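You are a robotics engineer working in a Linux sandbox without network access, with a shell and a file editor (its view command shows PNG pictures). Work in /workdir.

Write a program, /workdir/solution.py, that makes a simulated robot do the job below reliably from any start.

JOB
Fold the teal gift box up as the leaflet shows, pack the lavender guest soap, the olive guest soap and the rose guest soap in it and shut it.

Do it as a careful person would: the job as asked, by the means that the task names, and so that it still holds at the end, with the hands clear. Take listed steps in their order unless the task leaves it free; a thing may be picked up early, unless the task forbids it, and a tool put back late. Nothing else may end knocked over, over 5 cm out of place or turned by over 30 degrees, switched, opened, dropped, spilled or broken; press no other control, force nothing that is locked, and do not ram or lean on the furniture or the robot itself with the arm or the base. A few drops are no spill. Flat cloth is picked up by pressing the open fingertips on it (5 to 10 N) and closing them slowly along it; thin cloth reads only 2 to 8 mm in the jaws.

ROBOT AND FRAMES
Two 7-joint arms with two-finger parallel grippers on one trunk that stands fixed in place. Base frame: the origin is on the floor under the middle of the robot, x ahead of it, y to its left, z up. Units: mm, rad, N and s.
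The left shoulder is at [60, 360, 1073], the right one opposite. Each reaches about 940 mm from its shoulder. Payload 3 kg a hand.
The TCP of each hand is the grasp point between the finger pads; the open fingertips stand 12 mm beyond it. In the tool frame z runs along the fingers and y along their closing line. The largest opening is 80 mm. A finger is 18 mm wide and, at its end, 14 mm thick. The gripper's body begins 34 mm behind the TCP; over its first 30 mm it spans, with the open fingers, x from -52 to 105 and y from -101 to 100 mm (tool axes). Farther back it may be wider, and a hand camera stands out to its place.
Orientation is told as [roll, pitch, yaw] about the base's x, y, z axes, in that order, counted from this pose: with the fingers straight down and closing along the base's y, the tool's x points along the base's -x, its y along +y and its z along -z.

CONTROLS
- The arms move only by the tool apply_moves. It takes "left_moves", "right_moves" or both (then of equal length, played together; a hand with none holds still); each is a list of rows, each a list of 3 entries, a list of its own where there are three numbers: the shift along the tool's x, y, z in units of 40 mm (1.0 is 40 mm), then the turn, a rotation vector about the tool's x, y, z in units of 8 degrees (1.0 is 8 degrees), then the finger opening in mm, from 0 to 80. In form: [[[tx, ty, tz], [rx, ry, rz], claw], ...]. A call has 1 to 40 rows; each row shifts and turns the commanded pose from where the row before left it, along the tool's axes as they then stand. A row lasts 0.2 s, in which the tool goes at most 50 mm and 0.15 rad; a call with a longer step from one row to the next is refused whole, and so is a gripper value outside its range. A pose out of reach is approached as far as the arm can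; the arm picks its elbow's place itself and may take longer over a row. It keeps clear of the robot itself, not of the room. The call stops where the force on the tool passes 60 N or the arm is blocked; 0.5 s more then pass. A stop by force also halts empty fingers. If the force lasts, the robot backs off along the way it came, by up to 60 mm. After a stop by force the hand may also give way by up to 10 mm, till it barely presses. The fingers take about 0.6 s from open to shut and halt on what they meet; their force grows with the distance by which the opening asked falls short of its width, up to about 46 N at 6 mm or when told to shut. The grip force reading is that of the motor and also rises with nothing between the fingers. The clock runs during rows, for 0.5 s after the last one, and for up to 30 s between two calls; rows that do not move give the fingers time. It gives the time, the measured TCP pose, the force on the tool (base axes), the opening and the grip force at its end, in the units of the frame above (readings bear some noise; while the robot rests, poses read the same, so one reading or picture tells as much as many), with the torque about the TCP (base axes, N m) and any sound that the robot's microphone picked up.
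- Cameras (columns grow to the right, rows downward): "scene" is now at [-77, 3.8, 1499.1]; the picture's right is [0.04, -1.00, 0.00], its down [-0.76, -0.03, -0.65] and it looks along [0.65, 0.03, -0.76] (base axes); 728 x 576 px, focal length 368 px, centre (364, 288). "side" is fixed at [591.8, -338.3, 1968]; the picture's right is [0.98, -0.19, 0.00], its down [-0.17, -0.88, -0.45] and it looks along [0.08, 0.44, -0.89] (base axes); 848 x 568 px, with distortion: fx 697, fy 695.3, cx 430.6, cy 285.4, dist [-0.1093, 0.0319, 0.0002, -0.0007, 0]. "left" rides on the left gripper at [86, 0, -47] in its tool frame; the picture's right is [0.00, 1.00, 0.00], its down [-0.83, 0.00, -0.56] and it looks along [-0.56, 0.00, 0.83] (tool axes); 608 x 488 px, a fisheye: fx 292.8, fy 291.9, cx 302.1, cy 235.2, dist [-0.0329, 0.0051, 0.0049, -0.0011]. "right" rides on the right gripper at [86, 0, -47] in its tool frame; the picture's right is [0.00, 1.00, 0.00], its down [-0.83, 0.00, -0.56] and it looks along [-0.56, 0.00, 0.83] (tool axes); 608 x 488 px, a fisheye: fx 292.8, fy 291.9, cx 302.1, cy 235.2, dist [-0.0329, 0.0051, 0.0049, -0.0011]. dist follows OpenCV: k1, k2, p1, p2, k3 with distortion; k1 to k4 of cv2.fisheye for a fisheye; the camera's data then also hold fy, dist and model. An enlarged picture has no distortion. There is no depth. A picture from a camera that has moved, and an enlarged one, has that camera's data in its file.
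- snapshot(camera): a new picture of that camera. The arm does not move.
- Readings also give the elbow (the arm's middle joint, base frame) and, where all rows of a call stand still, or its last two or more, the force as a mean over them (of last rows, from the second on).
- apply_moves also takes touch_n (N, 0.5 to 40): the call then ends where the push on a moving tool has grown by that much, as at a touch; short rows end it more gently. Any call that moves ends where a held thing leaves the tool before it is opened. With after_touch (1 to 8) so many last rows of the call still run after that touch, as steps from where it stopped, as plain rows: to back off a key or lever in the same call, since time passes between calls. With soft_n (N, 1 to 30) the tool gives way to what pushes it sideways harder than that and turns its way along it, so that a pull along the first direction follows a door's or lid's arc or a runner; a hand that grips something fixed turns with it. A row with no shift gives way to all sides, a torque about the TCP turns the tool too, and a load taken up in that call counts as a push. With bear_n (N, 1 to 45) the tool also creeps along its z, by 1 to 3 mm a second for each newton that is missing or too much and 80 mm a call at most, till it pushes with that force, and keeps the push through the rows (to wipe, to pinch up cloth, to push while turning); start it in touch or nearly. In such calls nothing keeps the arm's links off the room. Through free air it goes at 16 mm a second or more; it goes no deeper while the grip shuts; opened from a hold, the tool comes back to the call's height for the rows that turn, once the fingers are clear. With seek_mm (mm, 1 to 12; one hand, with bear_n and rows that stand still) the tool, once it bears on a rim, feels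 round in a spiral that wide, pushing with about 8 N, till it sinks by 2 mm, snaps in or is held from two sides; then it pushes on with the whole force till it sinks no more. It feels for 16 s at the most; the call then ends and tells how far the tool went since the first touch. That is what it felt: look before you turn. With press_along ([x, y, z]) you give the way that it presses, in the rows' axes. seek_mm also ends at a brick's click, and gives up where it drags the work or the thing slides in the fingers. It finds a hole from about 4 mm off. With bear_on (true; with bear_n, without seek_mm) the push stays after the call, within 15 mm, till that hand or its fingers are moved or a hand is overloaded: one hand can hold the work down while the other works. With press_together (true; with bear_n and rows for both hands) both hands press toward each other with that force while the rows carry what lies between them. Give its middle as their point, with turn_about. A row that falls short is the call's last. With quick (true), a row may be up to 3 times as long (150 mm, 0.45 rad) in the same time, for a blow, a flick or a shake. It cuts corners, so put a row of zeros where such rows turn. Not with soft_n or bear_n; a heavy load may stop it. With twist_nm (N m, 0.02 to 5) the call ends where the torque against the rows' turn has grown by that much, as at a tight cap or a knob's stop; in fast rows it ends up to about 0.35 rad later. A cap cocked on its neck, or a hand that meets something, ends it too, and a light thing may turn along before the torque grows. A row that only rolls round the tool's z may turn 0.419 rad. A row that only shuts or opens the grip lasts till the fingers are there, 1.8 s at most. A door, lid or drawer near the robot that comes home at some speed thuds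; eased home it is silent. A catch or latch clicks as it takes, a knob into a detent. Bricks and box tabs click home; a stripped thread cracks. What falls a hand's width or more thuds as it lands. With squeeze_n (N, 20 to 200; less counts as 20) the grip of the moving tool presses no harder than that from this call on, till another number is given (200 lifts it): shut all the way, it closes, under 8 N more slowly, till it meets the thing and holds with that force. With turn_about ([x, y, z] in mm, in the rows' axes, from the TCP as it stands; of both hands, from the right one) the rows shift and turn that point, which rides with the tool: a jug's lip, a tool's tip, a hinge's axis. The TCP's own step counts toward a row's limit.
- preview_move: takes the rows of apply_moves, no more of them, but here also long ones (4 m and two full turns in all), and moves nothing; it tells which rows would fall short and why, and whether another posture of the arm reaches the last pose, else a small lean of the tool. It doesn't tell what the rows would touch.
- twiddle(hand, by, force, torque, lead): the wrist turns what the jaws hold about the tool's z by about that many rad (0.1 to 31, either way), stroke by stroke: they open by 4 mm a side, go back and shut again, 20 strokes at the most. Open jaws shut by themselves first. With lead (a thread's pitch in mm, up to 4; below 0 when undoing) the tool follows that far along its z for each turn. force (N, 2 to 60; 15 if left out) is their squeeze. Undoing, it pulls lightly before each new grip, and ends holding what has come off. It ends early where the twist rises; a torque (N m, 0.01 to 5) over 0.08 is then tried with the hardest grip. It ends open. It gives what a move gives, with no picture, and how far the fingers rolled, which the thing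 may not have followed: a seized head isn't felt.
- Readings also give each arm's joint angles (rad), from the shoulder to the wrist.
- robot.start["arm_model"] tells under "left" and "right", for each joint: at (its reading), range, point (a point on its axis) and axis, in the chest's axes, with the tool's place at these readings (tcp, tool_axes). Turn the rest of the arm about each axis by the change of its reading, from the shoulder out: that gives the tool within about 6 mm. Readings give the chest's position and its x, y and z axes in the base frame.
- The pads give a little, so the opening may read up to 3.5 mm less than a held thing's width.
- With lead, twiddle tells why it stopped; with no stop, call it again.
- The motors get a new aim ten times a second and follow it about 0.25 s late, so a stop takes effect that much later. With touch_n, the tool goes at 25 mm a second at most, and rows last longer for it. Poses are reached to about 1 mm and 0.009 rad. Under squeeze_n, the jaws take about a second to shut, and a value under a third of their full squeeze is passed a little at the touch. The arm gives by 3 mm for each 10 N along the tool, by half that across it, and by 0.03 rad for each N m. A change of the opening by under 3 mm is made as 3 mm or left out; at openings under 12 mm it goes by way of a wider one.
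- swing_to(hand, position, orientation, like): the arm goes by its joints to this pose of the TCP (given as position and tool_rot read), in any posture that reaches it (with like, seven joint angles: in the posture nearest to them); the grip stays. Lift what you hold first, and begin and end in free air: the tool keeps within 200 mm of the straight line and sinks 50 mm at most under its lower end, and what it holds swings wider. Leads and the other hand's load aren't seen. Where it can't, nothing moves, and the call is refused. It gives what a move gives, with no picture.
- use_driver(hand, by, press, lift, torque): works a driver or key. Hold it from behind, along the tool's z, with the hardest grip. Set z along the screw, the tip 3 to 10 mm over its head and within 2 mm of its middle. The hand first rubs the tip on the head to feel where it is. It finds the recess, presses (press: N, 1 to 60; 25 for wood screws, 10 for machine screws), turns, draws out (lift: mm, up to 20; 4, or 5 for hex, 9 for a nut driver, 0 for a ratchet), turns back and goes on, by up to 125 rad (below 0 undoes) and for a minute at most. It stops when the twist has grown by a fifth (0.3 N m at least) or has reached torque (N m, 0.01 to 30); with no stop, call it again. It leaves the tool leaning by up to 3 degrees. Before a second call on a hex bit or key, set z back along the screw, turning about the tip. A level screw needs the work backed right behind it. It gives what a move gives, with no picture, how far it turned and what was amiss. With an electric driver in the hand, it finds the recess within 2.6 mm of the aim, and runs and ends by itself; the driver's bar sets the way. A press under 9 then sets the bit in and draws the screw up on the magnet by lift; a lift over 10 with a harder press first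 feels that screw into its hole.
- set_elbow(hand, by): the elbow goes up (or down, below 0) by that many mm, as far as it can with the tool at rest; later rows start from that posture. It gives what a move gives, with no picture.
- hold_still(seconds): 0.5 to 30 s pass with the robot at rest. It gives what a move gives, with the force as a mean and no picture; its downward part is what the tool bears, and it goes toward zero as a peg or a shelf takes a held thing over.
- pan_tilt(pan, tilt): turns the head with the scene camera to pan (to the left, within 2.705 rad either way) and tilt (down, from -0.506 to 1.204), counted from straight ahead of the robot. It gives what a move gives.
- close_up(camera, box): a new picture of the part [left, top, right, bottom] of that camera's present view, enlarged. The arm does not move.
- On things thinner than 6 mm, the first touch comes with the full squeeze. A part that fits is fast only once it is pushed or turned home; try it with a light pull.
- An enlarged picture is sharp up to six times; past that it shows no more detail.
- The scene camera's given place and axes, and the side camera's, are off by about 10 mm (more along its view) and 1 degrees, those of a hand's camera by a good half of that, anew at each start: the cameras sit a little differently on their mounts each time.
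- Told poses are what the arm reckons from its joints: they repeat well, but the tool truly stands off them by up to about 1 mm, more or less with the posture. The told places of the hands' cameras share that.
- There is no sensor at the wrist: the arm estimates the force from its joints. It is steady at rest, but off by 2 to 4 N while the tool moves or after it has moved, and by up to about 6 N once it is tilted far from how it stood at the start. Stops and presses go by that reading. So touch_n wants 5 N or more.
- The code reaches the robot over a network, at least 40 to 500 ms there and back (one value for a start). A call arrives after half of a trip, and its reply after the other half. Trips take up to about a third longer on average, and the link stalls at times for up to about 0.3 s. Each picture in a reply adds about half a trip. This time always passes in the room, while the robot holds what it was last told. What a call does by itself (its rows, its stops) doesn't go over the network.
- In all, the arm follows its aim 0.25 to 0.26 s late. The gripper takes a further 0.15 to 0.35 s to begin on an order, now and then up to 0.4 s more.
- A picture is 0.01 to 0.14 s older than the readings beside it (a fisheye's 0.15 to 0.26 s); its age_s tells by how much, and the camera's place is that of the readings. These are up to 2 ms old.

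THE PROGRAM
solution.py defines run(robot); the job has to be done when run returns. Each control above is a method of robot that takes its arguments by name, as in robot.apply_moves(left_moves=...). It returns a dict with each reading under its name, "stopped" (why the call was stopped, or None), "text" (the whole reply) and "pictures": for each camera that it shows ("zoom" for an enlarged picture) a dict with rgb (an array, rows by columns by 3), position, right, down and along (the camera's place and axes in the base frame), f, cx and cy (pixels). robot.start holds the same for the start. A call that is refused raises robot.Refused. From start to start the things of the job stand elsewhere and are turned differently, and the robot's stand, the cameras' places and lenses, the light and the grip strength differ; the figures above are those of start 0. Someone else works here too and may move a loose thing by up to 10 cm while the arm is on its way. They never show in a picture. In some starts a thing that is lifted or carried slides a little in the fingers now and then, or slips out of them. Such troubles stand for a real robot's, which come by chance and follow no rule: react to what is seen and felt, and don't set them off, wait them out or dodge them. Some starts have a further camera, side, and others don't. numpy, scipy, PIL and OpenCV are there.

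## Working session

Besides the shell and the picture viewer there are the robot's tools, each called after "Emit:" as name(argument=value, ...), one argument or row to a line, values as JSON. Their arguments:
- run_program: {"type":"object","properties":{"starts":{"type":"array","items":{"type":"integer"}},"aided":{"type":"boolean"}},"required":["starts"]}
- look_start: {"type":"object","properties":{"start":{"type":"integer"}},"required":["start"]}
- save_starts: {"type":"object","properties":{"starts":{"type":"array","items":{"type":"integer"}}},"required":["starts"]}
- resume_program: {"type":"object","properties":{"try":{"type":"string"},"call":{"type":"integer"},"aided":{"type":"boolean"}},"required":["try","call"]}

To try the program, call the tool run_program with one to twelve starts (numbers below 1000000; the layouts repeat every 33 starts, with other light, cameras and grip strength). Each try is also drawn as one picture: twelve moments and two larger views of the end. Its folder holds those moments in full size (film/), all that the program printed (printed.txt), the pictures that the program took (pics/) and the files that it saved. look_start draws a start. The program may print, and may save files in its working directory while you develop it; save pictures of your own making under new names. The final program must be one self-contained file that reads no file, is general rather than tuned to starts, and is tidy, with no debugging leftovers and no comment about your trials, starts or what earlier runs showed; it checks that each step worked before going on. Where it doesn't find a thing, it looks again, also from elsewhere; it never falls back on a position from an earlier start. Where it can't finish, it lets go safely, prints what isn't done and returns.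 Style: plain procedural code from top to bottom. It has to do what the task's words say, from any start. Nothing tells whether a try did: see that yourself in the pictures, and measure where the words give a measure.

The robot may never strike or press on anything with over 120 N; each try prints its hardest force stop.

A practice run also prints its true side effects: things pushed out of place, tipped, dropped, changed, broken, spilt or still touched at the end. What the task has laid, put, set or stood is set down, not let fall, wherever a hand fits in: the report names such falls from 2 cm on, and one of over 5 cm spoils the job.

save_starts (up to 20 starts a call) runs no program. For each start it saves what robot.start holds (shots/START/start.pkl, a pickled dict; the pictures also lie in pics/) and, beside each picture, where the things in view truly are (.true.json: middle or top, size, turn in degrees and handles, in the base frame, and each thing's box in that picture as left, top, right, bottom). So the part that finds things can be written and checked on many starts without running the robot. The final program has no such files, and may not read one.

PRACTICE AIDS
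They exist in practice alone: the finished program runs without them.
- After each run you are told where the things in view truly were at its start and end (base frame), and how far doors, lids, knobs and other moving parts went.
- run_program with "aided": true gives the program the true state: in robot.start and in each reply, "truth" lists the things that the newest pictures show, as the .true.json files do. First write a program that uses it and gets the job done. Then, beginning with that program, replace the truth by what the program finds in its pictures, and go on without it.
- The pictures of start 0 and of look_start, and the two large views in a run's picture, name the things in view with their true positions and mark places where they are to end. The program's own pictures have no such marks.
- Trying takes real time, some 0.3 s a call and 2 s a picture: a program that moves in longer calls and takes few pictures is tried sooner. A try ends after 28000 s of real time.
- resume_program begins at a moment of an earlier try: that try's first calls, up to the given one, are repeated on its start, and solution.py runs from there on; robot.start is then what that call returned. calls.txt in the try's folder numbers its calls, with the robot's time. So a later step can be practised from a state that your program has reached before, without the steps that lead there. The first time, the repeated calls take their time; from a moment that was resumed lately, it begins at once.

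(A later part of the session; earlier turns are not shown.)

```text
truly, parts that move: teal gift box left side turns from 90 (shut) to 0 (open) degrees: 0 at the start, 0 to 0 on the way, 0 at the end; teal gift box left front ear turns from 90 (shut) to 0 (open) degrees: -0 at the start, -0 to -0 on the way, 0 at the end; teal gift box left back ear turns from 90 (shut) to 0 (open) degrees: 0 at the start, 0 to 0 on the way, 0 at the end; teal gift box front wall turns from 90 (shut) to 0 (open) degrees: -0 at the start, -0 to -0 on the way, 0 at the end; teal gift box back wall turns from 90 (shut) to 0 (open) degrees: -0 at the start, -0 to -0 on the way, -0 at the end; teal gift box wall top turns from 90 (shut) to 0 (open) degrees: -0 at the start, -0 to -0 on the way, -0 at the end; teal gift box inner wall turns from 90 (shut) to 0 (open) degrees: -0 at the start, -0 to -0 on the way, -0 at the end; teal gift box left lid wing turns from 90 (shut) to 0 (open) degrees: 0 at the start, 0 to 0 on the way, 0 at the end
The box is folded, packed and shut.

start 433: the program ran to its end; ended at 154 s after 137 calls; force stops 0; side effects: none; picture: runs/071_start433/film.png
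truly, at the start (base frame, mm): teal gift box middle [683.0, 279.0, 736.0], turned -175.0 degrees; lavender guest soap middle [886.0, -60.0, 755.0], turned 107.0 degrees; teal gift box inside top [683.0, 277.0, 738.0], turned -175.0 degrees; olive guest soap middle [816.0, -77.0, 755.0], turned 104.0 degrees; rose guest soap middle [746.0, -95.0, 755.0], turned 101.0 degrees; teal gift box right front ear middle [555.0, 355.0, 736.0], turned to -0.0 degrees (shut 90.0, open 0.0); teal gift box wall top middle [673.0, 391.0, 736.0], turned to -0.0 degrees (shut 90.0, open 0.0); teal gift box inner wall middle [670.0, 418.0, 736.0], turned to -0.0 degrees (shut 90.0, open 0.0); teal gift box right side middle [563.0, 268.0, 736.0], turned to 0.0 degrees (shut 90.0, open 0.0); hand towel middle [776.0, -370.0, 1168.0], its own corners [[658.0, -398.0, 1040.0], [893.0, -356.0, 1041.0], [886.0, -334.0, 1050.0], [659.0, -386.0, 1051.0]], 6% lying open; teal gift box front wall middle [675.0, 364.0, 736.0], turned to -0.0 degrees (shut 90.0, open 0.0); teal gift box right back ear middle [571.0, 183.0, 736.0], turned to 0.0 degrees (shut 90.0, open 0.0); teal gift box back wall middle [691.0, 193.0, 736.0], turned to -0.0 degrees (shut 90.0, open 0.0); teal gift box left front ear middle [795.0, 377.0, 736.0], turned to -0.0 degrees (shut 90.0, open 0.0); teal gift box lid flap middle [705.0, 37.0, 736.0], turned to 0.0 degrees (shut 90.0, open 0.0); soap drying board middle [816.0, -77.0, 740.0], turned 104.0 degrees
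truly, at the end (base frame, mm): teal gift box middle [684.0, 279.0, 736.0], turned -175.0 degrees; lavender guest soap middle [886.0, -60.0, 755.0], turned 107.0 degrees; teal gift box inside top [684.0, 277.0, 738.0], turned -175.0 degrees; olive guest soap middle [816.0, -77.0, 755.0], turned 104.0 degrees; rose guest soap middle [746.0, -95.0, 755.0], turned 101.0 degrees; soap drying board middle [816.0, -77.0, 740.0], turned 104.0 degrees; teal gift box lid flap middle [706.0, 38.0, 736.0], turned to -0.0 degrees (shut 90.0, open 0.0); teal gift box left lid wing middle [809.0, 121.0, 736.0], turned to 0.0 degrees (shut 90.0, open 0.0); teal gift box lid middle [699.0, 113.0, 736.0], turned to 0.0 degrees (shut 90.0, open 0.0); teal gift box left back ear middle [812.0, 205.0, 736.0], turned to 0.0 degrees (shut 90.0, open 0.0); teal gift box right lid wing middle [591.0, 101.0, 736.0], turned to 0.0 degrees (shut 90.0, open 0.0); teal gift box back wall middle [692.0, 194.0, 736.0], turned to -0.0 degrees (shut 90.0, open 0.0); teal gift box right back ear middle [572.0, 183.0, 736.0], turned to 0.0 degrees (shut 90.0, open 0.0); teal gift box left side middle [804.0, 290.0, 736.0], turned to 0.0 degrees (shut 90.0, open 0.0); gift box leaflet middle [1080.0, 226.0, 868.0], turned -88.0 degrees; teal gift box right front ear middle [556.0, 355.0, 736.0], turned to 0.0 degrees (shut 90.0, open 0.0)
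truly, parts that move: teal gift box right front ear turns from 90 (shut) to 0 (open) degrees: -0 at the start, -0 to -0 on the way, 0 at the end; teal gift box wall top turns from 90 (shut) to 0 (open) degrees: -0 at the start, -0 to -0 on the way, -0 at the end; teal gift box inner wall turns from 90 (shut) to 0 (open) degrees: -0 at the start, -0 to -0 on the way, -0 at the end; teal gift box right side turns from 90 (shut) to 0 (open) degrees: 0 at the start, 0 to 0 on the way, 0 at the end; teal gift box front wall turns from 90 (shut) to 0 (open) degrees: -0 at the start, -0 to -0 on the way, 0 at the end; teal gift box right back ear turns from 90 (shut) to 0 (open) degrees: 0 at the start, 0 to 0 on the way, 0 at the end; teal gift box back wall turns from 90 (shut) to 0 (open) degrees: -0 at the start, -0 to -0 on the way, -0 at the end; teal gift box left front ear turns from 90 (shut) to 0 (open) degrees: -0 at the start, -0 to -0 on the way, 0 at the end
map_soaps: the right hand did not get where it was sent (it fell short)
map_soaps: the right hand did not get where it was sent (it fell short)
map_soaps: the right hand did not get where it was sent (it fell short)
map_soaps: the right hand did not get where it was sent (it fell short)
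Not done: finding the soaps, bringing the box within reach, folding the left side, folding the right side, folding the left ears, folding the right ears, rolling the front wall, turning the box, folding the back wall, laying the lid on the table, folding a wing, folding a wing, folding the flap, standing the box on its floor, firming the tabs, packing the lavender soap, packing the olive soap, packing the rose soap, checking that all soaps are in, shutting the lid

start 409: the program ran to its end; ended at 81 s after 54 calls; force stops 0; side effects: none; picture: runs/071_start409/film.png
truly, at the start (base frame, mm): teal gift box middle [626.0, 175.0, 743.0], turned -83.0 degrees; lavender guest soap middle [749.0, -143.0, 762.0], turned -19.0 degrees; teal gift box inside top [628.0, 175.0, 744.0], turned -83.0 degrees; olive guest soap middle [776.0, -77.0, 762.0], turned -22.0 degrees; rose guest soap middle [803.0, -10.0, 762.0], turned -25.0 degrees; teal gift box left front ear middle [525.0, 284.0, 743.0], turned to -0.0 degrees (shut 90.0, open 0.0); teal gift box right front ear middle [554.0, 45.0, 743.0], turned to -0.0 degrees (shut 90.0, open 0.0); teal gift box left side middle [612.0, 295.0, 743.0], turned to 0.0 degrees (shut 90.0, open 0.0); teal gift box wall top middle [514.0, 162.0, 743.0], turned to -0.0 degrees (shut 90.0, open 0.0); teal gift box front wall middle [541.0, 165.0, 743.0], turned to -0.0 degrees (shut 90.0, open 0.0); teal gift box inner wall middle [487.0, 159.0, 743.0], turned to -0.0 degrees (shut 90.0, open 0.0); teal gift box right side middle [640.0, 55.0, 743.0], turned to 0.0 degrees (shut 90.0, open 0.0); hand towel middle [724.0, -410.0, 1174.0], its own corners [[604.0, -426.0, 1046.0], [842.0, -408.0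, 1048.0], [837.0, -385.0, 1056.0], [606.0, -415.0, 1057.0]], 6% lying open; soap drying board middle [776.0, -77.0, 746.0], turned -22.0 degrees; teal gift box left back ear middle [697.0, 305.0, 743.0], turned to 0.0 degrees (shut 90.0, open 0.0); teal gift box right back ear middle [725.0, 65.0, 743.0], turned to 0.0 degrees (shut 90.0, open 0.0)
truly, at the end (base frame, mm): teal gift box middle [626.0, 175.0, 743.0], turned -83.0 degrees; lavender guest soap middle [749.0, -143.0, 762.0], turned -19.0 degrees; teal gift box inside top [628.0, 175.0, 744.0], turned -83.0 degrees; olive guest soap middle [776.0, -77.0, 762.0], turned -22.0 degrees; rose guest soap middle [803.0, -10.0, 762.0], turned -25.0 degrees; soap drying board middle [776.0, -77.0, 746.0], turned -22.0 degrees; teal gift box right side middle [641.0, 55.0, 743.0], turned to 0.0 degrees (shut 90.0, open 0.0); teal gift box right back ear middle [725.0, 65.0, 743.0], turned to 0.0 degrees (shut 90.0, open 0.0); teal gift box right front ear middle [554.0, 45.0, 743.0], turned to 0.0 degrees (shut 90.0, open 0.0); teal gift box right lid wing middle [807.0, 86.0, 743.0], turned to 0.0 degrees (shut 90.0, open 0.0); teal gift box back wall middle [712.0, 185.0, 743.0], turned to -0.0 degrees (shut 90.0, open 0.0); hand towel middle [724.0, -410.0, 1174.0], its own corners [[604.0, -426.0, 1046.0], [842.0, -408.0, 1048.0], [837.0, -385.0, 1056.0], [606.0, -415.0, 1057.0]], 6% lying open; teal gift box front wall middle [541.0, 165.0, 743.0], turned to 0.0 degrees (shut 90.0, open 0.0); teal gift box lid middle [792.0, 195.0, 743.0], turned to 0.0 degrees (shut 90.0, open 0.0); teal gift box wall top middle [514.0, 162.0, 743.0], turned to -0.0 degrees (shut 90.0, open 0.0); teal gift box inner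 wall middle [487.0, 158.0, 743.0], turned to -0.0 degrees (shut 90.0, open 0.0)
truly, parts that move: teal gift box left front ear turns from 90 (shut) to 0 (open) degrees: -0 at the start, -0 to -0 on the way, -0 at the end; teal gift box right front ear turns from 90 (shut) to 0 (open) degrees: -0 at the start, -0 to -0 on the way, 0 at the end; teal gift box left side turns from 90 (shut) to 0 (open) degrees: 0 at the start, 0 to 0 on the way, 0 at the end; teal gift box wall top turns from 90 (shut) to 0 (open) degrees: -0 at the start, -0 to -0 on the way, -0 at the end; teal gift box front wall turns from 90 (shut) to 0 (open) degrees: -0 at the start, -0 to -0 on the way, 0 at the end; teal gift box inner wall turns from 90 (shut) to 0 (open) degrees: -0 at the start, -0 to -0 on the way, -0 at the end; teal gift box right side turns from 90 (shut) to 0 (open) degrees: 0 at the start, 0 to 0 on the way, 0 at the end; teal gift box left back ear turns from 90 (shut) to 0 (open) degrees: 0 at the start, 0 to 0 on the way, 0 at the end
The box is folded, packed and shut.

start 368: the program ran to its end; ended at 84 s after 55 calls; force stops 0; side effects: none; picture: runs/071_start368/film.png
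truly, at the start (base frame, mm): teal gift box middle [680.0, -29.0, 742.0], turned 20.0 degrees; lavender guest soap middle [507.0, -253.0, 761.0], turned -102.0 degrees; teal gift box inside top [680.0, -28.0, 743.0], turned 20.0 degrees; olive guest soap middle [576.0, -271.0, 761.0], turned -105.0 degrees; rose guest soap middle [646.0, -290.0, 761.0], turned -108.0 degrees; soap drying board middle [576.0, -271.0, 745.0], turned -105.0 degrees; teal gift box left front ear middle [597.0, -153.0, 742.0], turned to -0.0 degrees (shut 90.0, open 0.0); hand towel middle [551.0, -581.0, 1173.0], its own corners [[432.0, -563.0, 1045.0], [665.0, -613.0, 1047.0], [667.0, -590.0, 1055.0], [437.0, -553.0, 1056.0]], 6% lying open; teal gift box back wall middle [651.0, 51.0, 742.0], turned to -0.0 degrees (shut 90.0, open 0.0); teal gift box lid middle [624.0, 127.0, 742.0], turned to -0.0 degrees (shut 90.0, open 0.0); teal gift box left back ear middle [538.0, 10.0, 742.0], turned to 0.0 degrees (shut 90.0, open 0.0); teal gift box left lid wing middle [520.0, 92.0, 742.0], turned to 0.0 degrees (shut 90.0, open 0.0); teal gift box right back ear middle [765.0, 92.0, 742.0], turned to 0.0 degrees (shut 90.0, open 0.0); teal gift box left side middle [567.0, -70.0, 742.0], turned to 0.0 degrees (shut 90.0, open 0.0); teal gift box right lid wing middle [726.0, 167.0, 742.0], turned to 0.0 degrees (shut 90.0, open 0.0); teal gift box right side middle [794.0, 12.0, 742.0], turned to 0.0 degrees (shut 90.0, open 0.0)
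truly, at the end (base frame, mm): teal gift box middle [680.0, -29.0, 742.0], turned 20.0 degrees; lavender guest soap middle [507.0, -253.0, 761.0], turned -102.0 degrees; teal gift box inside top [680.0, -28.0, 743.0], turned 20.0 degrees; olive guest soap middle [576.0, -271.0, 761.0], turned -105.0 degrees; rose guest soap middle [646.0, -290.0, 761.0], turned -108.0 degrees; soap drying board middle [576.0, -271.0, 745.0], turned -105.0 degrees; teal gift box left front ear middle [597.0, -153.0, 742.0], turned to 0.0 degrees (shut 90.0, open 0.0); teal gift box left side middle [567.0, -71.0, 742.0], turned to 0.0 degrees (shut 90.0, open 0.0); teal gift box inner wall middle [728.0, -161.0, 742.0], turned to -0.0 degrees (shut 90.0, open 0.0); teal gift box wall top middle [719.0, -136.0, 742.0], turned to -0.0 degrees (shut 90.0, open 0.0); teal gift box front wall middle [710.0, -110.0, 742.0], turned to 0.0 degrees (shut 90.0, open 0.0); teal gift box left back ear middle [538.0, 10.0, 742.0], turned to 0.0 degrees (shut 90.0, open 0.0); hand towel middle [551.0, -581.0, 1173.0], its own corners [[432.0, -563.0, 1045.0], [665.0, -613.0, 1047.0], [667.0, -590.0, 1055.0], [437.0, -553.0, 1056.0]], 6% lying open; teal gift box back wall middle [651.0, 51.0, 742.0], turned to -0.0 degrees (shut 90.0, open 0.0); teal gift box left lid wing middle [520.0, 92.0, 742.0], turned to 0.0 degrees (shut 90.0, open 0.0); teal gift box right front ear middle [824.0, -71.0, 742.0], turned to 0.0 degrees (shut 90.0, open 0.0)
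truly, parts that move: teal gift box left front ear turns from 90 (shut) to 0 (open) degrees: -0 at the start, -0 to -0 on the way, 0 at the end; teal gift box back wall turns from 90 (shut) to 0 (open) degrees: -0 at the start, -0 to -0 on the way, -0 at the end; teal gift box lid turns from 90 (shut) to 0 (open) degrees: -0 at the start, -0 to -0 on the way, 0 at the end; teal gift box left back ear turns from 90 (shut) to 0 (open) degrees: 0 at the start, 0 to 0 on the way, 0 at the end; teal gift box left lid wing turns from 90 (shut) to 0 (open) degrees: 0 at the start, 0 to 0 on the way, 0 at the end; teal gift box right back ear turns from 90 (shut) to 0 (open) degrees: 0 at the start, 0 to 0 on the way, 0 at the end; teal gift box left side turns from 90 (shut) to 0 (open) degrees: 0 at the start, 0 to 0 on the way, 0 at the end; teal gift box right lid wing turns from 90 (shut) to 0 (open) degrees: 0 at the start, 0 to 0 on the way, 0 at the end
The box is folded, packed and shut.

start 450: the program ran to its end; ended at 89 s after 54 calls; force stops 0; side effects: none; picture: runs/071_start450/film.png
truly, at the start (base frame, mm): teal gift box middle [580.0, 299.0, 742.0], turned -113.0 degrees; lavender guest soap middle [620.0, -80.0, 761.0], turned -10.0 degrees; teal gift box inside top [581.0, 299.0, 744.0], turned -113.0 degrees; olive guest soap middle [636.0, -10.0, 761.0], turned -13.0 degrees; rose guest soap middle [653.0, 60.0, 761.0], turned -16.0 degrees; hand towel middle [645.0, -321.0, 1173.0], its own corners [[525.0, -337.0, 1045.0], [763.0, -320.0, 1047.0], [759.0, -297.0, 1055.0], [527.0, -326.0, 1057.0]], 6% lying open; soap drying board middle [636.0, -10.0, 746.0], turned -13.0 degrees; teal gift box right front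 ear middle [453.0, 222.0, 742.0], turned to -0.0 degrees (shut 90.0, open 0.0); teal gift box front wall middle [501.0, 332.0, 742.0], turned to -0.0 degrees (shut 90.0, open 0.0); teal gift box wall top middle [475.0, 343.0, 742.0], turned to -0.0 degrees (shut 90.0, open 0.0); teal gift box right side middle [534.0, 188.0, 742.0], turned to 0.0 degrees (shut 90.0, open 0.0); teal gift box inner wall middle [451.0, 353.0, 742.0], turned to -0.0 degrees (shut 90.0, open 0.0); teal gift box right back ear middle [612.0, 156.0, 742.0], turned to 0.0 degrees (shut 90.0, open 0.0); teal gift box back wall middle [659.0, 267.0, 742.0], turned to -0.0 degrees (shut 90.0, open 0.0); teal gift box left front ear middle [545.0, 444.0, 742.0], turned to -0.0 degrees (shut 90.0, open 0.0); teal gift box left side middle [626.0, 411.0, 742.0], turned to 0.0 degrees (shut 90.0, open 0.0)
truly, at the end (base frame, mm): teal gift box middle [581.0, 299.0, 742.0], turned -113.0 degrees; lavender guest soap middle [620.0, -80.0, 761.0], turned -10.0 degrees; teal gift box inside top [582.0, 298.0, 744.0], turned -113.0 degrees; olive guest soap middle [636.0, -10.0, 761.0], turned -13.0 degrees; rose guest soap middle [653.0, 60.0, 761.0], turned -16.0 degrees; soap drying board middle [636.0, -10.0, 746.0], turned -13.0 degrees; teal gift box right back ear middle [613.0, 155.0, 742.0], turned to 0.0 degrees (shut 90.0, open 0.0); teal gift box right lid wing middle [695.0, 133.0, 742.0], turned to 0.0 degrees (shut 90.0, open 0.0); teal gift box right side middle [534.0, 188.0, 742.0], turned to 0.0 degrees (shut 90.0, open 0.0); hand towel middle [645.0, -321.0, 1173.0], its own corners [[525.0, -337.0, 1045.0], [763.0, -320.0, 1047.0], [759.0, -297.0, 1055.0], [527.0, -326.0, 1057.0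]], 6% lying open; teal gift box inner wall middle [451.0, 353.0, 742.0], turned to 0.0 degrees (shut 90.0, open 0.0); teal gift box right front ear middle [454.0, 221.0, 742.0], turned to 0.0 degrees (shut 90.0, open 0.0); teal gift box wall top middle [476.0, 342.0, 742.0], turned to 0.0 degrees (shut 90.0, open 0.0); teal gift box left front ear middle [546.0, 444.0, 742.0], turned to -0.0 degrees (shut 90.0, open 0.0); teal gift box front wall middle [501.0, 332.0, 742.0], turned to 0.0 degrees (shut 90.0, open 0.0); teal gift box back wall middle [660.0, 266.0, 742.0], turned to -0.0 degrees (shut 90.0, open 0.0)
truly, parts that move: teal gift box right front ear turns from 90 (shut) to 0 (open) degrees: -0 at the start, -0 to -0 on the way, 0 at the end; teal gift box front wall turns from 90 (shut) to 0 (open) degrees: -0 at the start, -0 to -0 on the way, 0 at the end; teal gift box wall top turns from 90 (shut) to 0 (open) degrees: -0 at the start, -0 to -0 on the way, 0 at the end; teal gift box right side turns from 90 (shut) to 0 (open) degrees: 0 at the start, 0 to 0 on the way, 0 at the end; teal gift box inner wall turns from 90 (shut) to 0 (open) degrees: -0 at the start, -0 to -0 on the way, 0 at the end; teal gift box right back ear turns from 90 (shut) to 0 (open) degrees: 0 at the start, 0 to 0 on the way, 0 at the end; teal gift box back wall turns from 90 (shut) to 0 (open) degrees: -0 at the start, -0 to -0 on the way, -0 at the end; teal gift box left front ear turns from 90 (shut) to 0 (open) degrees: -0 at the start, -0 to -0 on the way, -0 at the end
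The box is folded, packed and shut.

start 443: the program ran to its end; ended at 74 s after 54 calls; force stops 0; side effects: none; picture: runs/071_start443/film.png
truly, at the start (base frame, mm): teal gift box middle [600.0, -25.0, 742.0], turned -34.0 degrees; lavender guest soap middle [562.0, -360.0, 761.0], turned -68.0 degrees; teal gift box inside top [601.0, -23.0, 744.0], turned -34.0 degrees; olive guest soap middle [630.0, -336.0, 761.0], turned -71.0 degrees; rose guest soap middle [698.0, -313.0, 761.0], turned -74.0 degrees; hand towel middle [512.0, -666.0, 1173.0], its own corners [[393.0, -646.0, 1045.0], [626.0, -698.0, 1047.0], [628.0, -675.0, 1055.0], [398.0, -636.0, 1057.0]], 6% lying open; soap drying board middle [630.0, -336.0, 746.0], turned -71.0 degrees; teal gift box left front ear middle [452.0, -31.0, 742.0], turned to -0.0 degrees (shut 90.0, open 0.0); teal gift box left side middle [500.0, 42.0, 742.0], turned to 0.0 degrees (shut 90.0, open 0.0); teal gift box left back ear middle [547.0, 113.0, 742.0], turned to 0.0 degrees (shut 90.0, open 0.0); teal gift box inner wall middle [523.0, -141.0, 742.0], turned to -0.0 degrees (shut 90.0, open 0.0); teal gift box front wall middle [553.0, -96.0, 742.0], turned to -0.0 degrees (shut 90.0, open 0.0); teal gift box wall top middle [538.0, -119.0, 742.0], turned to -0.0 degrees (shut 90.0, open 0.0); teal gift box right front ear middle [652.0, -164.0, 742.0], turned to -0.0 degrees (shut 90.0, open 0.0); teal gift box back wall middle [648.0, 47.0, 742.0], turned to -0.0 degrees (shut 90.0, open 0.0); teal gift box left lid wing middle [603.0, 177.0, 742.0], turned to 0.0 degrees (shut 90.0, open 0.0)
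truly, at the end (base frame, mm): teal gift box middle [600.0, -25.0, 742.0], turned -34.0 degrees; lavender guest soap middle [562.0, -360.0, 761.0], turned -68.0 degrees; teal gift box inside top [601.0, -23.0, 744.0], turned -34.0 degrees; olive guest soap middle [630.0, -336.0, 761.0], turned -71.0 degrees; rose guest soap middle [698.0, -313.0, 761.0], turned -74.0 degrees; soap drying board middle [630.0, -336.0, 746.0], turned -71.0 degrees; teal gift box inner wall middle [523.0, -141.0, 742.0], turned to -0.0 degrees (shut 90.0, open 0.0); teal gift box right front ear middle [652.0, -164.0, 742.0], turned to -0.0 degrees (shut 90.0, open 0.0); teal gift box wall top middle [538.0, -119.0, 742.0], turned to -0.0 degrees (shut 90.0, open 0.0); teal gift box front wall middle [553.0, -96.0, 742.0], turned to 0.0 degrees (shut 90.0, open 0.0); teal gift box right side middle [701.0, -92.0, 742.0], turned to 0.0 degrees (shut 90.0, open 0.0); teal gift box left front ear middle [452.0, -31.0, 742.0], turned to -0.0 degrees (shut 90.0, open 0.0); hand towel middle [512.0, -666.0, 1173.0], its own corners [[393.0, -646.0, 1045.0], [626.0, -698.0, 1047.0], [628.0, -675.0, 1055.0], [398.0, -636.0, 1057.0]], 6% lying open; teal gift box right back ear middle [748.0, -20.0, 742.0], turned to 0.0 degrees (shut 90.0, open 0.0); teal gift box left side middle [500.0, 42.0, 742.0], turned to 0.0 degrees (shut 90.0, open 0.0)
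truly, parts that move: teal gift box left front ear turns from 90 (shut) to 0 (open) degrees: -0 at the start, -0 to -0 on the way, -0 at the end; teal gift box left side turns from 90 (shut) to 0 (open) degrees: 0 at the start, 0 to 0 on the way, 0 at the end; teal gift box left back ear turns from 90 (shut) to 0 (open) degrees: 0 at the start, 0 to 0 on the way, 0 at the end; teal gift box inner wall turns from 90 (shut) to 0 (open) degrees: -0 at the start, -0 to -0 on the way, -0 at the end; teal gift box front wall turns from 90 (shut) to 0 (open) degrees: -0 at the start, -0 to -0 on the way, 0 at the end; teal gift box wall top turns from 90 (shut) to 0 (open) degrees: -0 at the start, -0 to -0 on the way, -0 at the end; teal gift box right front ear turns from 90 (shut) to 0 (open) degrees: -0 at the start, -0 to -0 on the way, -0 at the end; teal gift box back wall turns from 90 (shut) to 0 (open) degrees: -0 at the start, -0 to -0 on the way, -0 at the end
The box is folded, packed and shut.

start 346: the program ran to its end; ended at 87 s after 54 calls; force stops 0; side effects: none; picture: runs/071_start346/film.png
truly, at the start (base frame, mm): teal gift box middle [551.0, 91.0, 745.0], turned 106.0 degrees; lavender guest soap middle [546.0, -267.0, 764.0], turned 70.0 degrees; teal gift box inside top [550.0, 91.0, 746.0], turned 106.0 degrees; olive guest soap middle [480.0, -239.0, 764.0], turned 67.0 degrees; rose guest soap middle [414.0, -211.0, 764.0], turned 64.0 degrees; hand towel middle [443.0, -577.0, 1176.0], its own corners [[325.0, -554.0, 1048.0], [556.0, -613.0, 1050.0], [559.0, -590.0, 1058.0], [330.0, -544.0, 1059.0]], 6% lying open; soap drying board middle [480.0, -239.0, 748.0], turned 67.0 degrees; teal gift box front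 wall middle [634.0, 115.0, 745.0], turned to -0.0 degrees (shut 90.0, open 0.0); teal gift box wall top middle [660.0, 123.0, 745.0], turned to 0.0 degrees (shut 90.0, open 0.0); teal gift box right side middle [518.0, 207.0, 745.0], turned to 0.0 degrees (shut 90.0, open 0.0); teal gift box back wall middle [469.0, 68.0, 745.0], turned to -0.0 degrees (shut 90.0, open 0.0); teal gift box inner wall middle [686.0, 130.0, 745.0], turned to 0.0 degrees (shut 90.0, open 0.0); teal gift box right front ear middle [602.0, 231.0, 745.0], turned to -0.0 degrees (shut 90.0, open 0.0); teal gift box left side middle [585.0, -25.0, 745.0], turned to -0.0 degrees (shut 90.0, open 0.0); teal gift box right back ear middle [436.0, 184.0, 745.0], turned to 0.0 degrees (shut 90.0, open 0.0); teal gift box left front ear middle [669.0, 0.0, 745.0], turned to -0.0 degrees (shut 90.0, open 0.0)
truly, at the end (base frame, mm): teal gift box middle [551.0, 91.0, 745.0], turned 106.0 degrees; lavender guest soap middle [546.0, -267.0, 764.0], turned 70.0 degrees; teal gift box inside top [550.0, 91.0, 746.0], turned 106.0 degrees; olive guest soap middle [480.0, -239.0, 764.0], turned 67.0 degrees; rose guest soap middle [414.0, -211.0, 764.0], turned 64.0 degrees; soap drying board middle [480.0, -239.0, 748.0], turned 67.0 degrees; teal gift box left lid wing middle [419.0, -61.0, 745.0], turned to 0.0 degrees (shut 90.0, open 0.0); teal gift box left back ear middle [503.0, -48.0, 745.0], turned to 0.0 degrees (shut 90.0, open 0.0); teal gift box lid flap middle [318.0, 24.0, 745.0], turned to -0.0 degrees (shut 90.0, open 0.0); teal gift box left side middle [585.0, -25.0, 745.0], turned to 0.0 degrees (shut 90.0, open 0.0); teal gift box lid middle [391.0, 45.0, 745.0], turned to -0.0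 degrees (shut 90.0, open 0.0); hand towel middle [443.0, -577.0, 1176.0], its own corners [[325.0, -554.0, 1048.0], [556.0, -613.0, 1050.0], [559.0, -590.0, 1058.0], [330.0, -544.0, 1059.0]], 6% lying open; teal gift box back wall middle [469.0, 68.0, 745.0], turned to 0.0 degrees (shut 90.0, open 0.0); teal gift box left front ear middle [669.0, 0.0, 745.0], turned to -0.0 degrees (shut 90.0, open 0.0); teal gift box right back ear middle [436.0, 184.0, 745.0], turned to 0.0 degrees (shut 90.0, open 0.0); teal gift box right side middle [518.0, 207.0, 745.0], turned to 0.0 degrees (shut 90.0, open 0.0)
truly, parts that move: teal gift box front wall turns from 90 (shut) to 0 (open) degrees: -0 at the start, -0 to -0 on the way, -0 at the end; teal gift box wall top turns from 90 (shut) to 0 (open) degrees: 0 at the start, 0 to 0 on the way, 0 at the end; teal gift box right side turns from 90 (shut) to 0 (open) degrees: 0 at the start, 0 to 0 on the way, 0 at the end; teal gift box back wall turns from 90 (shut) to 0 (open) degrees: -0 at the start, -0 to -0 on the way, 0 at the end; teal gift box inner wall turns from 90 (shut) to 0 (open) degrees: 0 at the start, 0 to 0 on the way, 0 at the end; teal gift box right front ear turns from 90 (shut) to 0 (open) degrees: -0 at the start, -0 to -0 on the way, -0 at the end; teal gift box left side turns from 90 (shut) to 0 (open) degrees: -0 at the start, -0 to -0 on the way, 0 at the end; teal gift box right back ear turns from 90 (shut) to 0 (open) degrees: 0 at the start, 0 to 0 on the way, 0 at the end
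The box is folded, packed and shut.

start 344: the program ran to its end; ended at 75 s after 54 calls; force stops 0; side effects: none; picture: runs/071_start344/film.png
truly, at the start (base frame, mm): teal gift box middle [600.0, -25.0, 742.0], turned -34.0 degrees; lavender guest soap middle [562.0, -360.0, 761.0], turned -68.0 degrees; teal gift box inside top [601.0, -23.0, 744.0], turned -34.0 degrees; olive guest soap middle [630.0, -337.0, 761.0], turned -71.0 degrees; rose guest soap middle [698.0, -313.0, 761.0], turned -74.0 degrees; teal gift box left side middle [500.0, 42.0, 742.0], turned to 0.0 degrees (shut 90.0, open 0.0); teal gift box left back ear middle [547.0, 113.0, 742.0], turned to 0.0 degrees (shut 90.0, open 0.0); teal gift box left front ear middle [452.0, -31.0, 742.0], turned to -0.0 degrees (shut 90.0, open 0.0); hand towel middle [512.0, -666.0, 1173.0], its own corners [[392.0, -646.0, 1045.0], [625.0, -698.0, 1047.0], [628.0, -675.0, 1055.0], [397.0, -636.0, 1057.0]], 6% lying open; soap drying board middle [630.0, -337.0, 746.0], turned -71.0 degrees; teal gift box front wall middle [553.0, -96.0, 742.0], turned to -0.0 degrees (shut 90.0, open 0.0); teal gift box back wall middle [648.0, 47.0, 742.0], turned to -0.0 degrees (shut 90.0, open 0.0); teal gift box left lid wing middle [603.0, 177.0, 742.0], turned to 0.0 degrees (shut 90.0, open 0.0); teal gift box wall top middle [538.0, -119.0, 742.0], turned to -0.0 degrees (shut 90.0, open 0.0); teal gift box inner wall middle [523.0, -141.0, 742.0], turned to -0.0 degrees (shut 90.0, open 0.0); teal gift box lid middle [693.0, 114.0, 742.0], turned to -0.0 degrees (shut 90.0, open 0.0)
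truly, at the end (base frame, mm): teal gift box middle [601.0, -26.0, 742.0], turned -34.0 degrees; lavender guest soap middle [562.0, -360.0, 761.0], turned -68.0 degrees; teal gift box inside top [602.0, -24.0, 744.0], turned -34.0 degrees; olive guest soap middle [630.0, -337.0, 761.0], turned -71.0 degrees; rose guest soap middle [698.0, -313.0, 761.0], turned -74.0 degrees; soap drying board middle [630.0, -337.0, 746.0], turned -71.0 degrees; teal gift box inner wall middle [524.0, -142.0, 742.0], turned to -0.0 degrees (shut 90.0, open 0.0); teal gift box right front ear middle [653.0, -165.0, 742.0], turned to 0.0 degrees (shut 90.0, open 0.0); teal gift box wall top middle [539.0, -120.0, 742.0], turned to -0.0 degrees (shut 90.0, open 0.0); teal gift box front wall middle [554.0, -97.0, 742.0], turned to 0.0 degrees (shut 90.0, open 0.0); teal gift box right side middle [702.0, -93.0, 742.0], turned to 0.0 degrees (shut 90.0, open 0.0); teal gift box left front ear middle [453.0, -32.0, 742.0], turned to 0.0 degrees (shut 90.0, open 0.0); hand towel middle [512.0, -666.0, 1173.0], its own corners [[392.0, -646.0, 1045.0], [625.0, -698.0, 1047.0], [628.0, -675.0, 1055.0], [397.0, -636.0, 1057.0]], 6% lying open; teal gift box right back ear middle [749.0, -22.0, 742.0], turned to 0.0 degrees (shut 90.0, open 0.0); teal gift box left side middle [501.0, 41.0, 742.0], turned to 0.0 degrees (shut 90.0, open 0.0)
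truly, parts that move: teal gift box left side turns from 90 (shut) to 0 (open) degrees: 0 at the start, 0 to 0 on the way, 0 at the end; teal gift box left back ear turns from 90 (shut) to 0 (open) degrees: 0 at the start, 0 to 0 on the way, 0 at the end; teal gift box left front ear turns from 90 (shut) to 0 (open) degrees: -0 at the start, -0 to -0 on the way, 0 at the end; teal gift box front wall turns from 90 (shut) to 0 (open) degrees: -0 at the start, -0 to -0 on the way, 0 at the end; teal gift box back wall turns from 90 (shut) to 0 (open) degrees: -0 at the start, -0 to -0 on the way, -0 at the end; teal gift box left lid wing turns from 90 (shut) to 0 (open) degrees: 0 at the start, 0 to 0 on the way, 0 at the end; teal gift box wall top turns from 90 (shut) to 0 (open) degrees: -0 at the start, -0 to -0 on the way, -0 at the end; teal gift box inner wall turns from 90 (shut) to 0 (open) degrees: -0 at the start, -0 to -0 on the way, -0 at the end
The box is folded, packed and shut.

start 397: the program ran to its end; ended at 66 s after 54 calls; force stops 0; side effects: none; picture: runs/071_start397/film.png
truly, at the start (base frame, mm): teal gift box middle [531.0, 290.0, 748.0], turned -78.0 degrees; lavender guest soap middle [476.0, -48.0, 767.0], turned -125.0 degrees; teal gift box inside top [532.0, 291.0, 749.0], turned -78.0 degrees; olive guest soap middle [533.0, -92.0, 767.0], turned -128.0 degrees; rose guest soap middle [589.0, -136.0, 767.0], turned -131.0 degrees; soap drying board middle [533.0, -92.0, 751.0], turned -128.0 degrees; teal gift box front wall middle [447.0, 272.0, 748.0], turned to -0.0 degrees (shut 90.0, open 0.0); teal gift box wall top middle [420.0, 266.0, 748.0], turned to -0.0 degrees (shut 90.0, open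 0.0); teal gift box right front ear middle [471.0, 154.0, 748.0], turned to -0.0 degrees (shut 90.0, open 0.0); teal gift box left front ear middle [419.0, 389.0, 748.0], turned to -0.0 degrees (shut 90.0, open 0.0); teal gift box inner wall middle [394.0, 260.0, 748.0], turned to -0.0 degrees (shut 90.0, open 0.0); teal gift box left side middle [505.0, 408.0, 748.0], turned to 0.0 degrees (shut 90.0, open 0.0); teal gift box right side middle [556.0, 172.0, 748.0], turned to 0.0 degrees (shut 90.0, open 0.0); hand towel middle [634.0, -366.0, 1179.0], its own corners [[516.0, -393.0, 1051.0], [751.0, -354.0, 1053.0], [745.0, -332.0, 1061.0], [517.0, -382.0, 1062.0]], 6% lying open; teal gift box back wall middle [614.0, 309.0, 748.0], turned to -0.0 degrees (shut 90.0, open 0.0); teal gift box left back ear middle [588.0, 426.0, 748.0], turned to 0.0 degrees (shut 90.0, open 0.0)
truly, at the end (base frame, mm): teal gift box middle [531.0, 290.0, 748.0], turned -78.0 degrees; lavender guest soap middle [476.0, -48.0, 767.0], turned -125.0 degrees; teal gift box inside top [532.0, 290.0, 749.0], turned -78.0 degrees; olive guest soap middle [533.0, -92.0, 767.0], turned -128.0 degrees; rose guest soap middle [589.0, -136.0, 767.0], turned -131.0 degrees; soap drying board middle [533.0, -92.0, 751.0], turned -128.0 degrees; teal gift box left front ear middle [419.0, 389.0, 748.0], turned to 0.0 degrees (shut 90.0, open 0.0); teal gift box left side middle [505.0, 408.0, 748.0], turned to 0.0 degrees (shut 90.0, open 0.0); teal gift box right front ear middle [471.0, 154.0, 748.0], turned to 0.0 degrees (shut 90.0, open 0.0); hand towel middle [634.0, -366.0, 1179.0], its own corners [[516.0, -393.0, 1051.0], [751.0, -354.0, 1053.0], [745.0, -332.0, 1061.0], [517.0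, -382.0, 1062.0]], 6% lying open; teal gift box inner wall middle [394.0, 260.0, 748.0], turned to -0.0 degrees (shut 90.0, open 0.0); teal gift box right side middle [556.0, 172.0, 748.0], turned to 0.0 degrees (shut 90.0, open 0.0); teal gift box wall top middle [420.0, 266.0, 748.0], turned to -0.0 degrees (shut 90.0, open 0.0); teal gift box front wall middle [447.0, 272.0, 748.0], turned to 0.0 degrees (shut 90.0, open 0.0); teal gift box left back ear middle [588.0, 426.0, 748.0], turned to 0.0 degrees (shut 90.0, open 0.0); teal gift box right back ear middle [640.0, 191.0, 748.0], turned to 0.0 degrees (shut 90.0, open 0.0)
truly, parts that move: teal gift box front wall turns from 90 (shut) to 0 (open) degrees: -0 at the start, -0 to -0 on the way, 0 at the end; teal gift box wall top turns from 90 (shut) to 0 (open) degrees: -0 at the start, -0 to -0 on the way, -0 at the end; teal gift box right front ear turns from 90 (shut) to 0 (open) degrees: -0 at the start, -0 to -0 on the way, 0 at the end; teal gift box left front ear turns from 90 (shut) to 0 (open) degrees: -0 at the start, -0 to -0 on the way, 0 at the end; teal gift box inner wall turns from 90 (shut) to 0 (open) degrees: -0 at the start, -0 to -0 on the way, -0 at the end; teal gift box left side turns from 90 (shut) to 0 (open) degrees: 0 at the start, 0 to 0 on the way, 0 at the end; teal gift box right side turns from 90 (shut) to 0 (open) degrees: 0 at the start, 0 to 0 on the way, 0 at the end; teal gift box back wall turns from 90 (shut) to 0 (open) degrees: -0 at the start, -0 to -0 on the way, -0 at the end
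The box is folded, packed and shut.

start 377: the program ran to its end; ended at 73 s after 54 calls; force stops 0; side effects: none; picture: runs/071_start377/film.png
truly, at the start (base frame, mm): teal gift box middle [600.0, -25.0, 742.0], turned -34.0 degrees; lavender guest soap middle [562.0, -360.0, 761.0], turned -68.0 degrees; teal gift box inside top [601.0, -23.0, 744.0], turned -34.0 degrees; olive guest soap middle [630.0, -336.0, 761.0], turned -71.0 degrees; rose guest soap middle [698.0, -313.0, 761.0], turned -74.0 degrees; teal gift box left front ear middle [452.0, -31.0, 742.0], turned to -0.0 degrees (shut 90.0, open 0.0); teal gift box left side middle [500.0, 42.0, 742.0], turned to 0.0 degrees (shut 90.0, open 0.0); hand towel middle [512.0, -666.0, 1173.0], its own corners [[393.0, -646.0, 1045.0], [626.0, -698.0, 1047.0], [628.0, -675.0, 1055.0], [398.0, -636.0, 1057.0]], 6% lying open; teal gift box left back ear middle [547.0, 113.0, 742.0], turned to 0.0 degrees (shut 90.0, open 0.0); soap drying board middle [630.0, -336.0, 746.0], turned -71.0 degrees; teal gift box inner wall middle [523.0, -141.0, 742.0], turned to -0.0 degrees (shut 90.0, open 0.0); teal gift box front wall middle [553.0, -96.0, 742.0], turned to -0.0 degrees (shut 90.0, open 0.0); teal gift box wall top middle [538.0, -119.0, 742.0], turned to -0.0 degrees (shut 90.0, open 0.0); teal gift box back wall middle [648.0, 47.0, 742.0], turned to -0.0 degrees (shut 90.0, open 0.0); teal gift box left lid wing middle [603.0, 177.0, 742.0], turned to 0.0 degrees (shut 90.0, open 0.0); teal gift box right front ear middle [652.0, -164.0, 742.0], turned to -0.0 degrees (shut 90.0, open 0.0)
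truly, at the end (base frame, mm): teal gift box middle [601.0, -25.0, 742.0], turned -34.0 degrees; lavender guest soap middle [562.0, -360.0, 761.0], turned -68.0 degrees; teal gift box inside top [602.0, -24.0, 744.0], turned -34.0 degrees; olive guest soap middle [630.0, -336.0, 761.0], turned -71.0 degrees; rose guest soap middle [698.0, -313.0, 761.0], turned -74.0 degrees; soap drying board middle [630.0, -336.0, 746.0], turned -71.0 degrees; teal gift box inner wall middle [523.0, -142.0, 742.0], turned to -0.0 degrees (shut 90.0, open 0.0); teal gift box right front ear middle [653.0, -165.0, 742.0], turned to 0.0 degrees (shut 90.0, open 0.0); teal gift box wall top middle [538.0, -119.0, 742.0], turned to -0.0 degrees (shut 90.0, open 0.0); teal gift box front wall middle [553.0, -97.0, 742.0], turned to 0.0 degrees (shut 90.0, open 0.0); teal gift box right side middle [701.0, -92.0, 742.0], turned to 0.0 degrees (shut 90.0, open 0.0); teal gift box left front ear middle [452.0, -31.0, 742.0], turned to 0.0 degrees (shut 90.0, open 0.0); hand towel middle [512.0, -666.0, 1173.0], its own corners [[393.0, -646.0, 1045.0], [626.0, -698.0, 1047.0], [628.0, -675.0, 1055.0], [398.0, -636.0, 1057.0]], 6% lying open; teal gift box right back ear middle [748.0, -21.0, 742.0], turned to 0.0 degrees (shut 90.0, open 0.0); teal gift box left side middle [500.0, 42.0, 742.0], turned to 0.0 degrees (shut 90.0, open 0.0)
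truly, parts that move: teal gift box left front ear turns from 90 (shut) to 0 (open) degrees: -0 at the start, -0 to -0 on the way, 0 at the end; teal gift box left side turns from 90 (shut) to 0 (open) degrees: 0 at the start, 0 to 0 on the way, 0 at the end; teal gift box left back ear turns from 90 (shut) to 0 (open) degrees: 0 at the start, 0 to 0 on the way, 0 at the end; teal gift box inner wall turns from 90 (shut) to 0 (open) degrees: -0 at the start, -0 to -0 on the way, -0 at the end; teal gift box front wall turns from 90 (shut) to 0 (open) degrees: -0 at the start, -0 to -0 on the way, 0 at the end; teal gift box wall top turns from 90 (shut) to 0 (open) degrees: -0 at the start, -0 to -0 on the way, -0 at the end; teal gift box back wall turns from 90 (shut) to 0 (open) degrees: -0 at the start, -0 to -0 on the way, -0 at the end; teal gift box left lid wing turns from 90 (shut) to 0 (open) degrees: 0 at the start, 0 to 0 on the way, 0 at the end
The box is folded, packed and shut.
```

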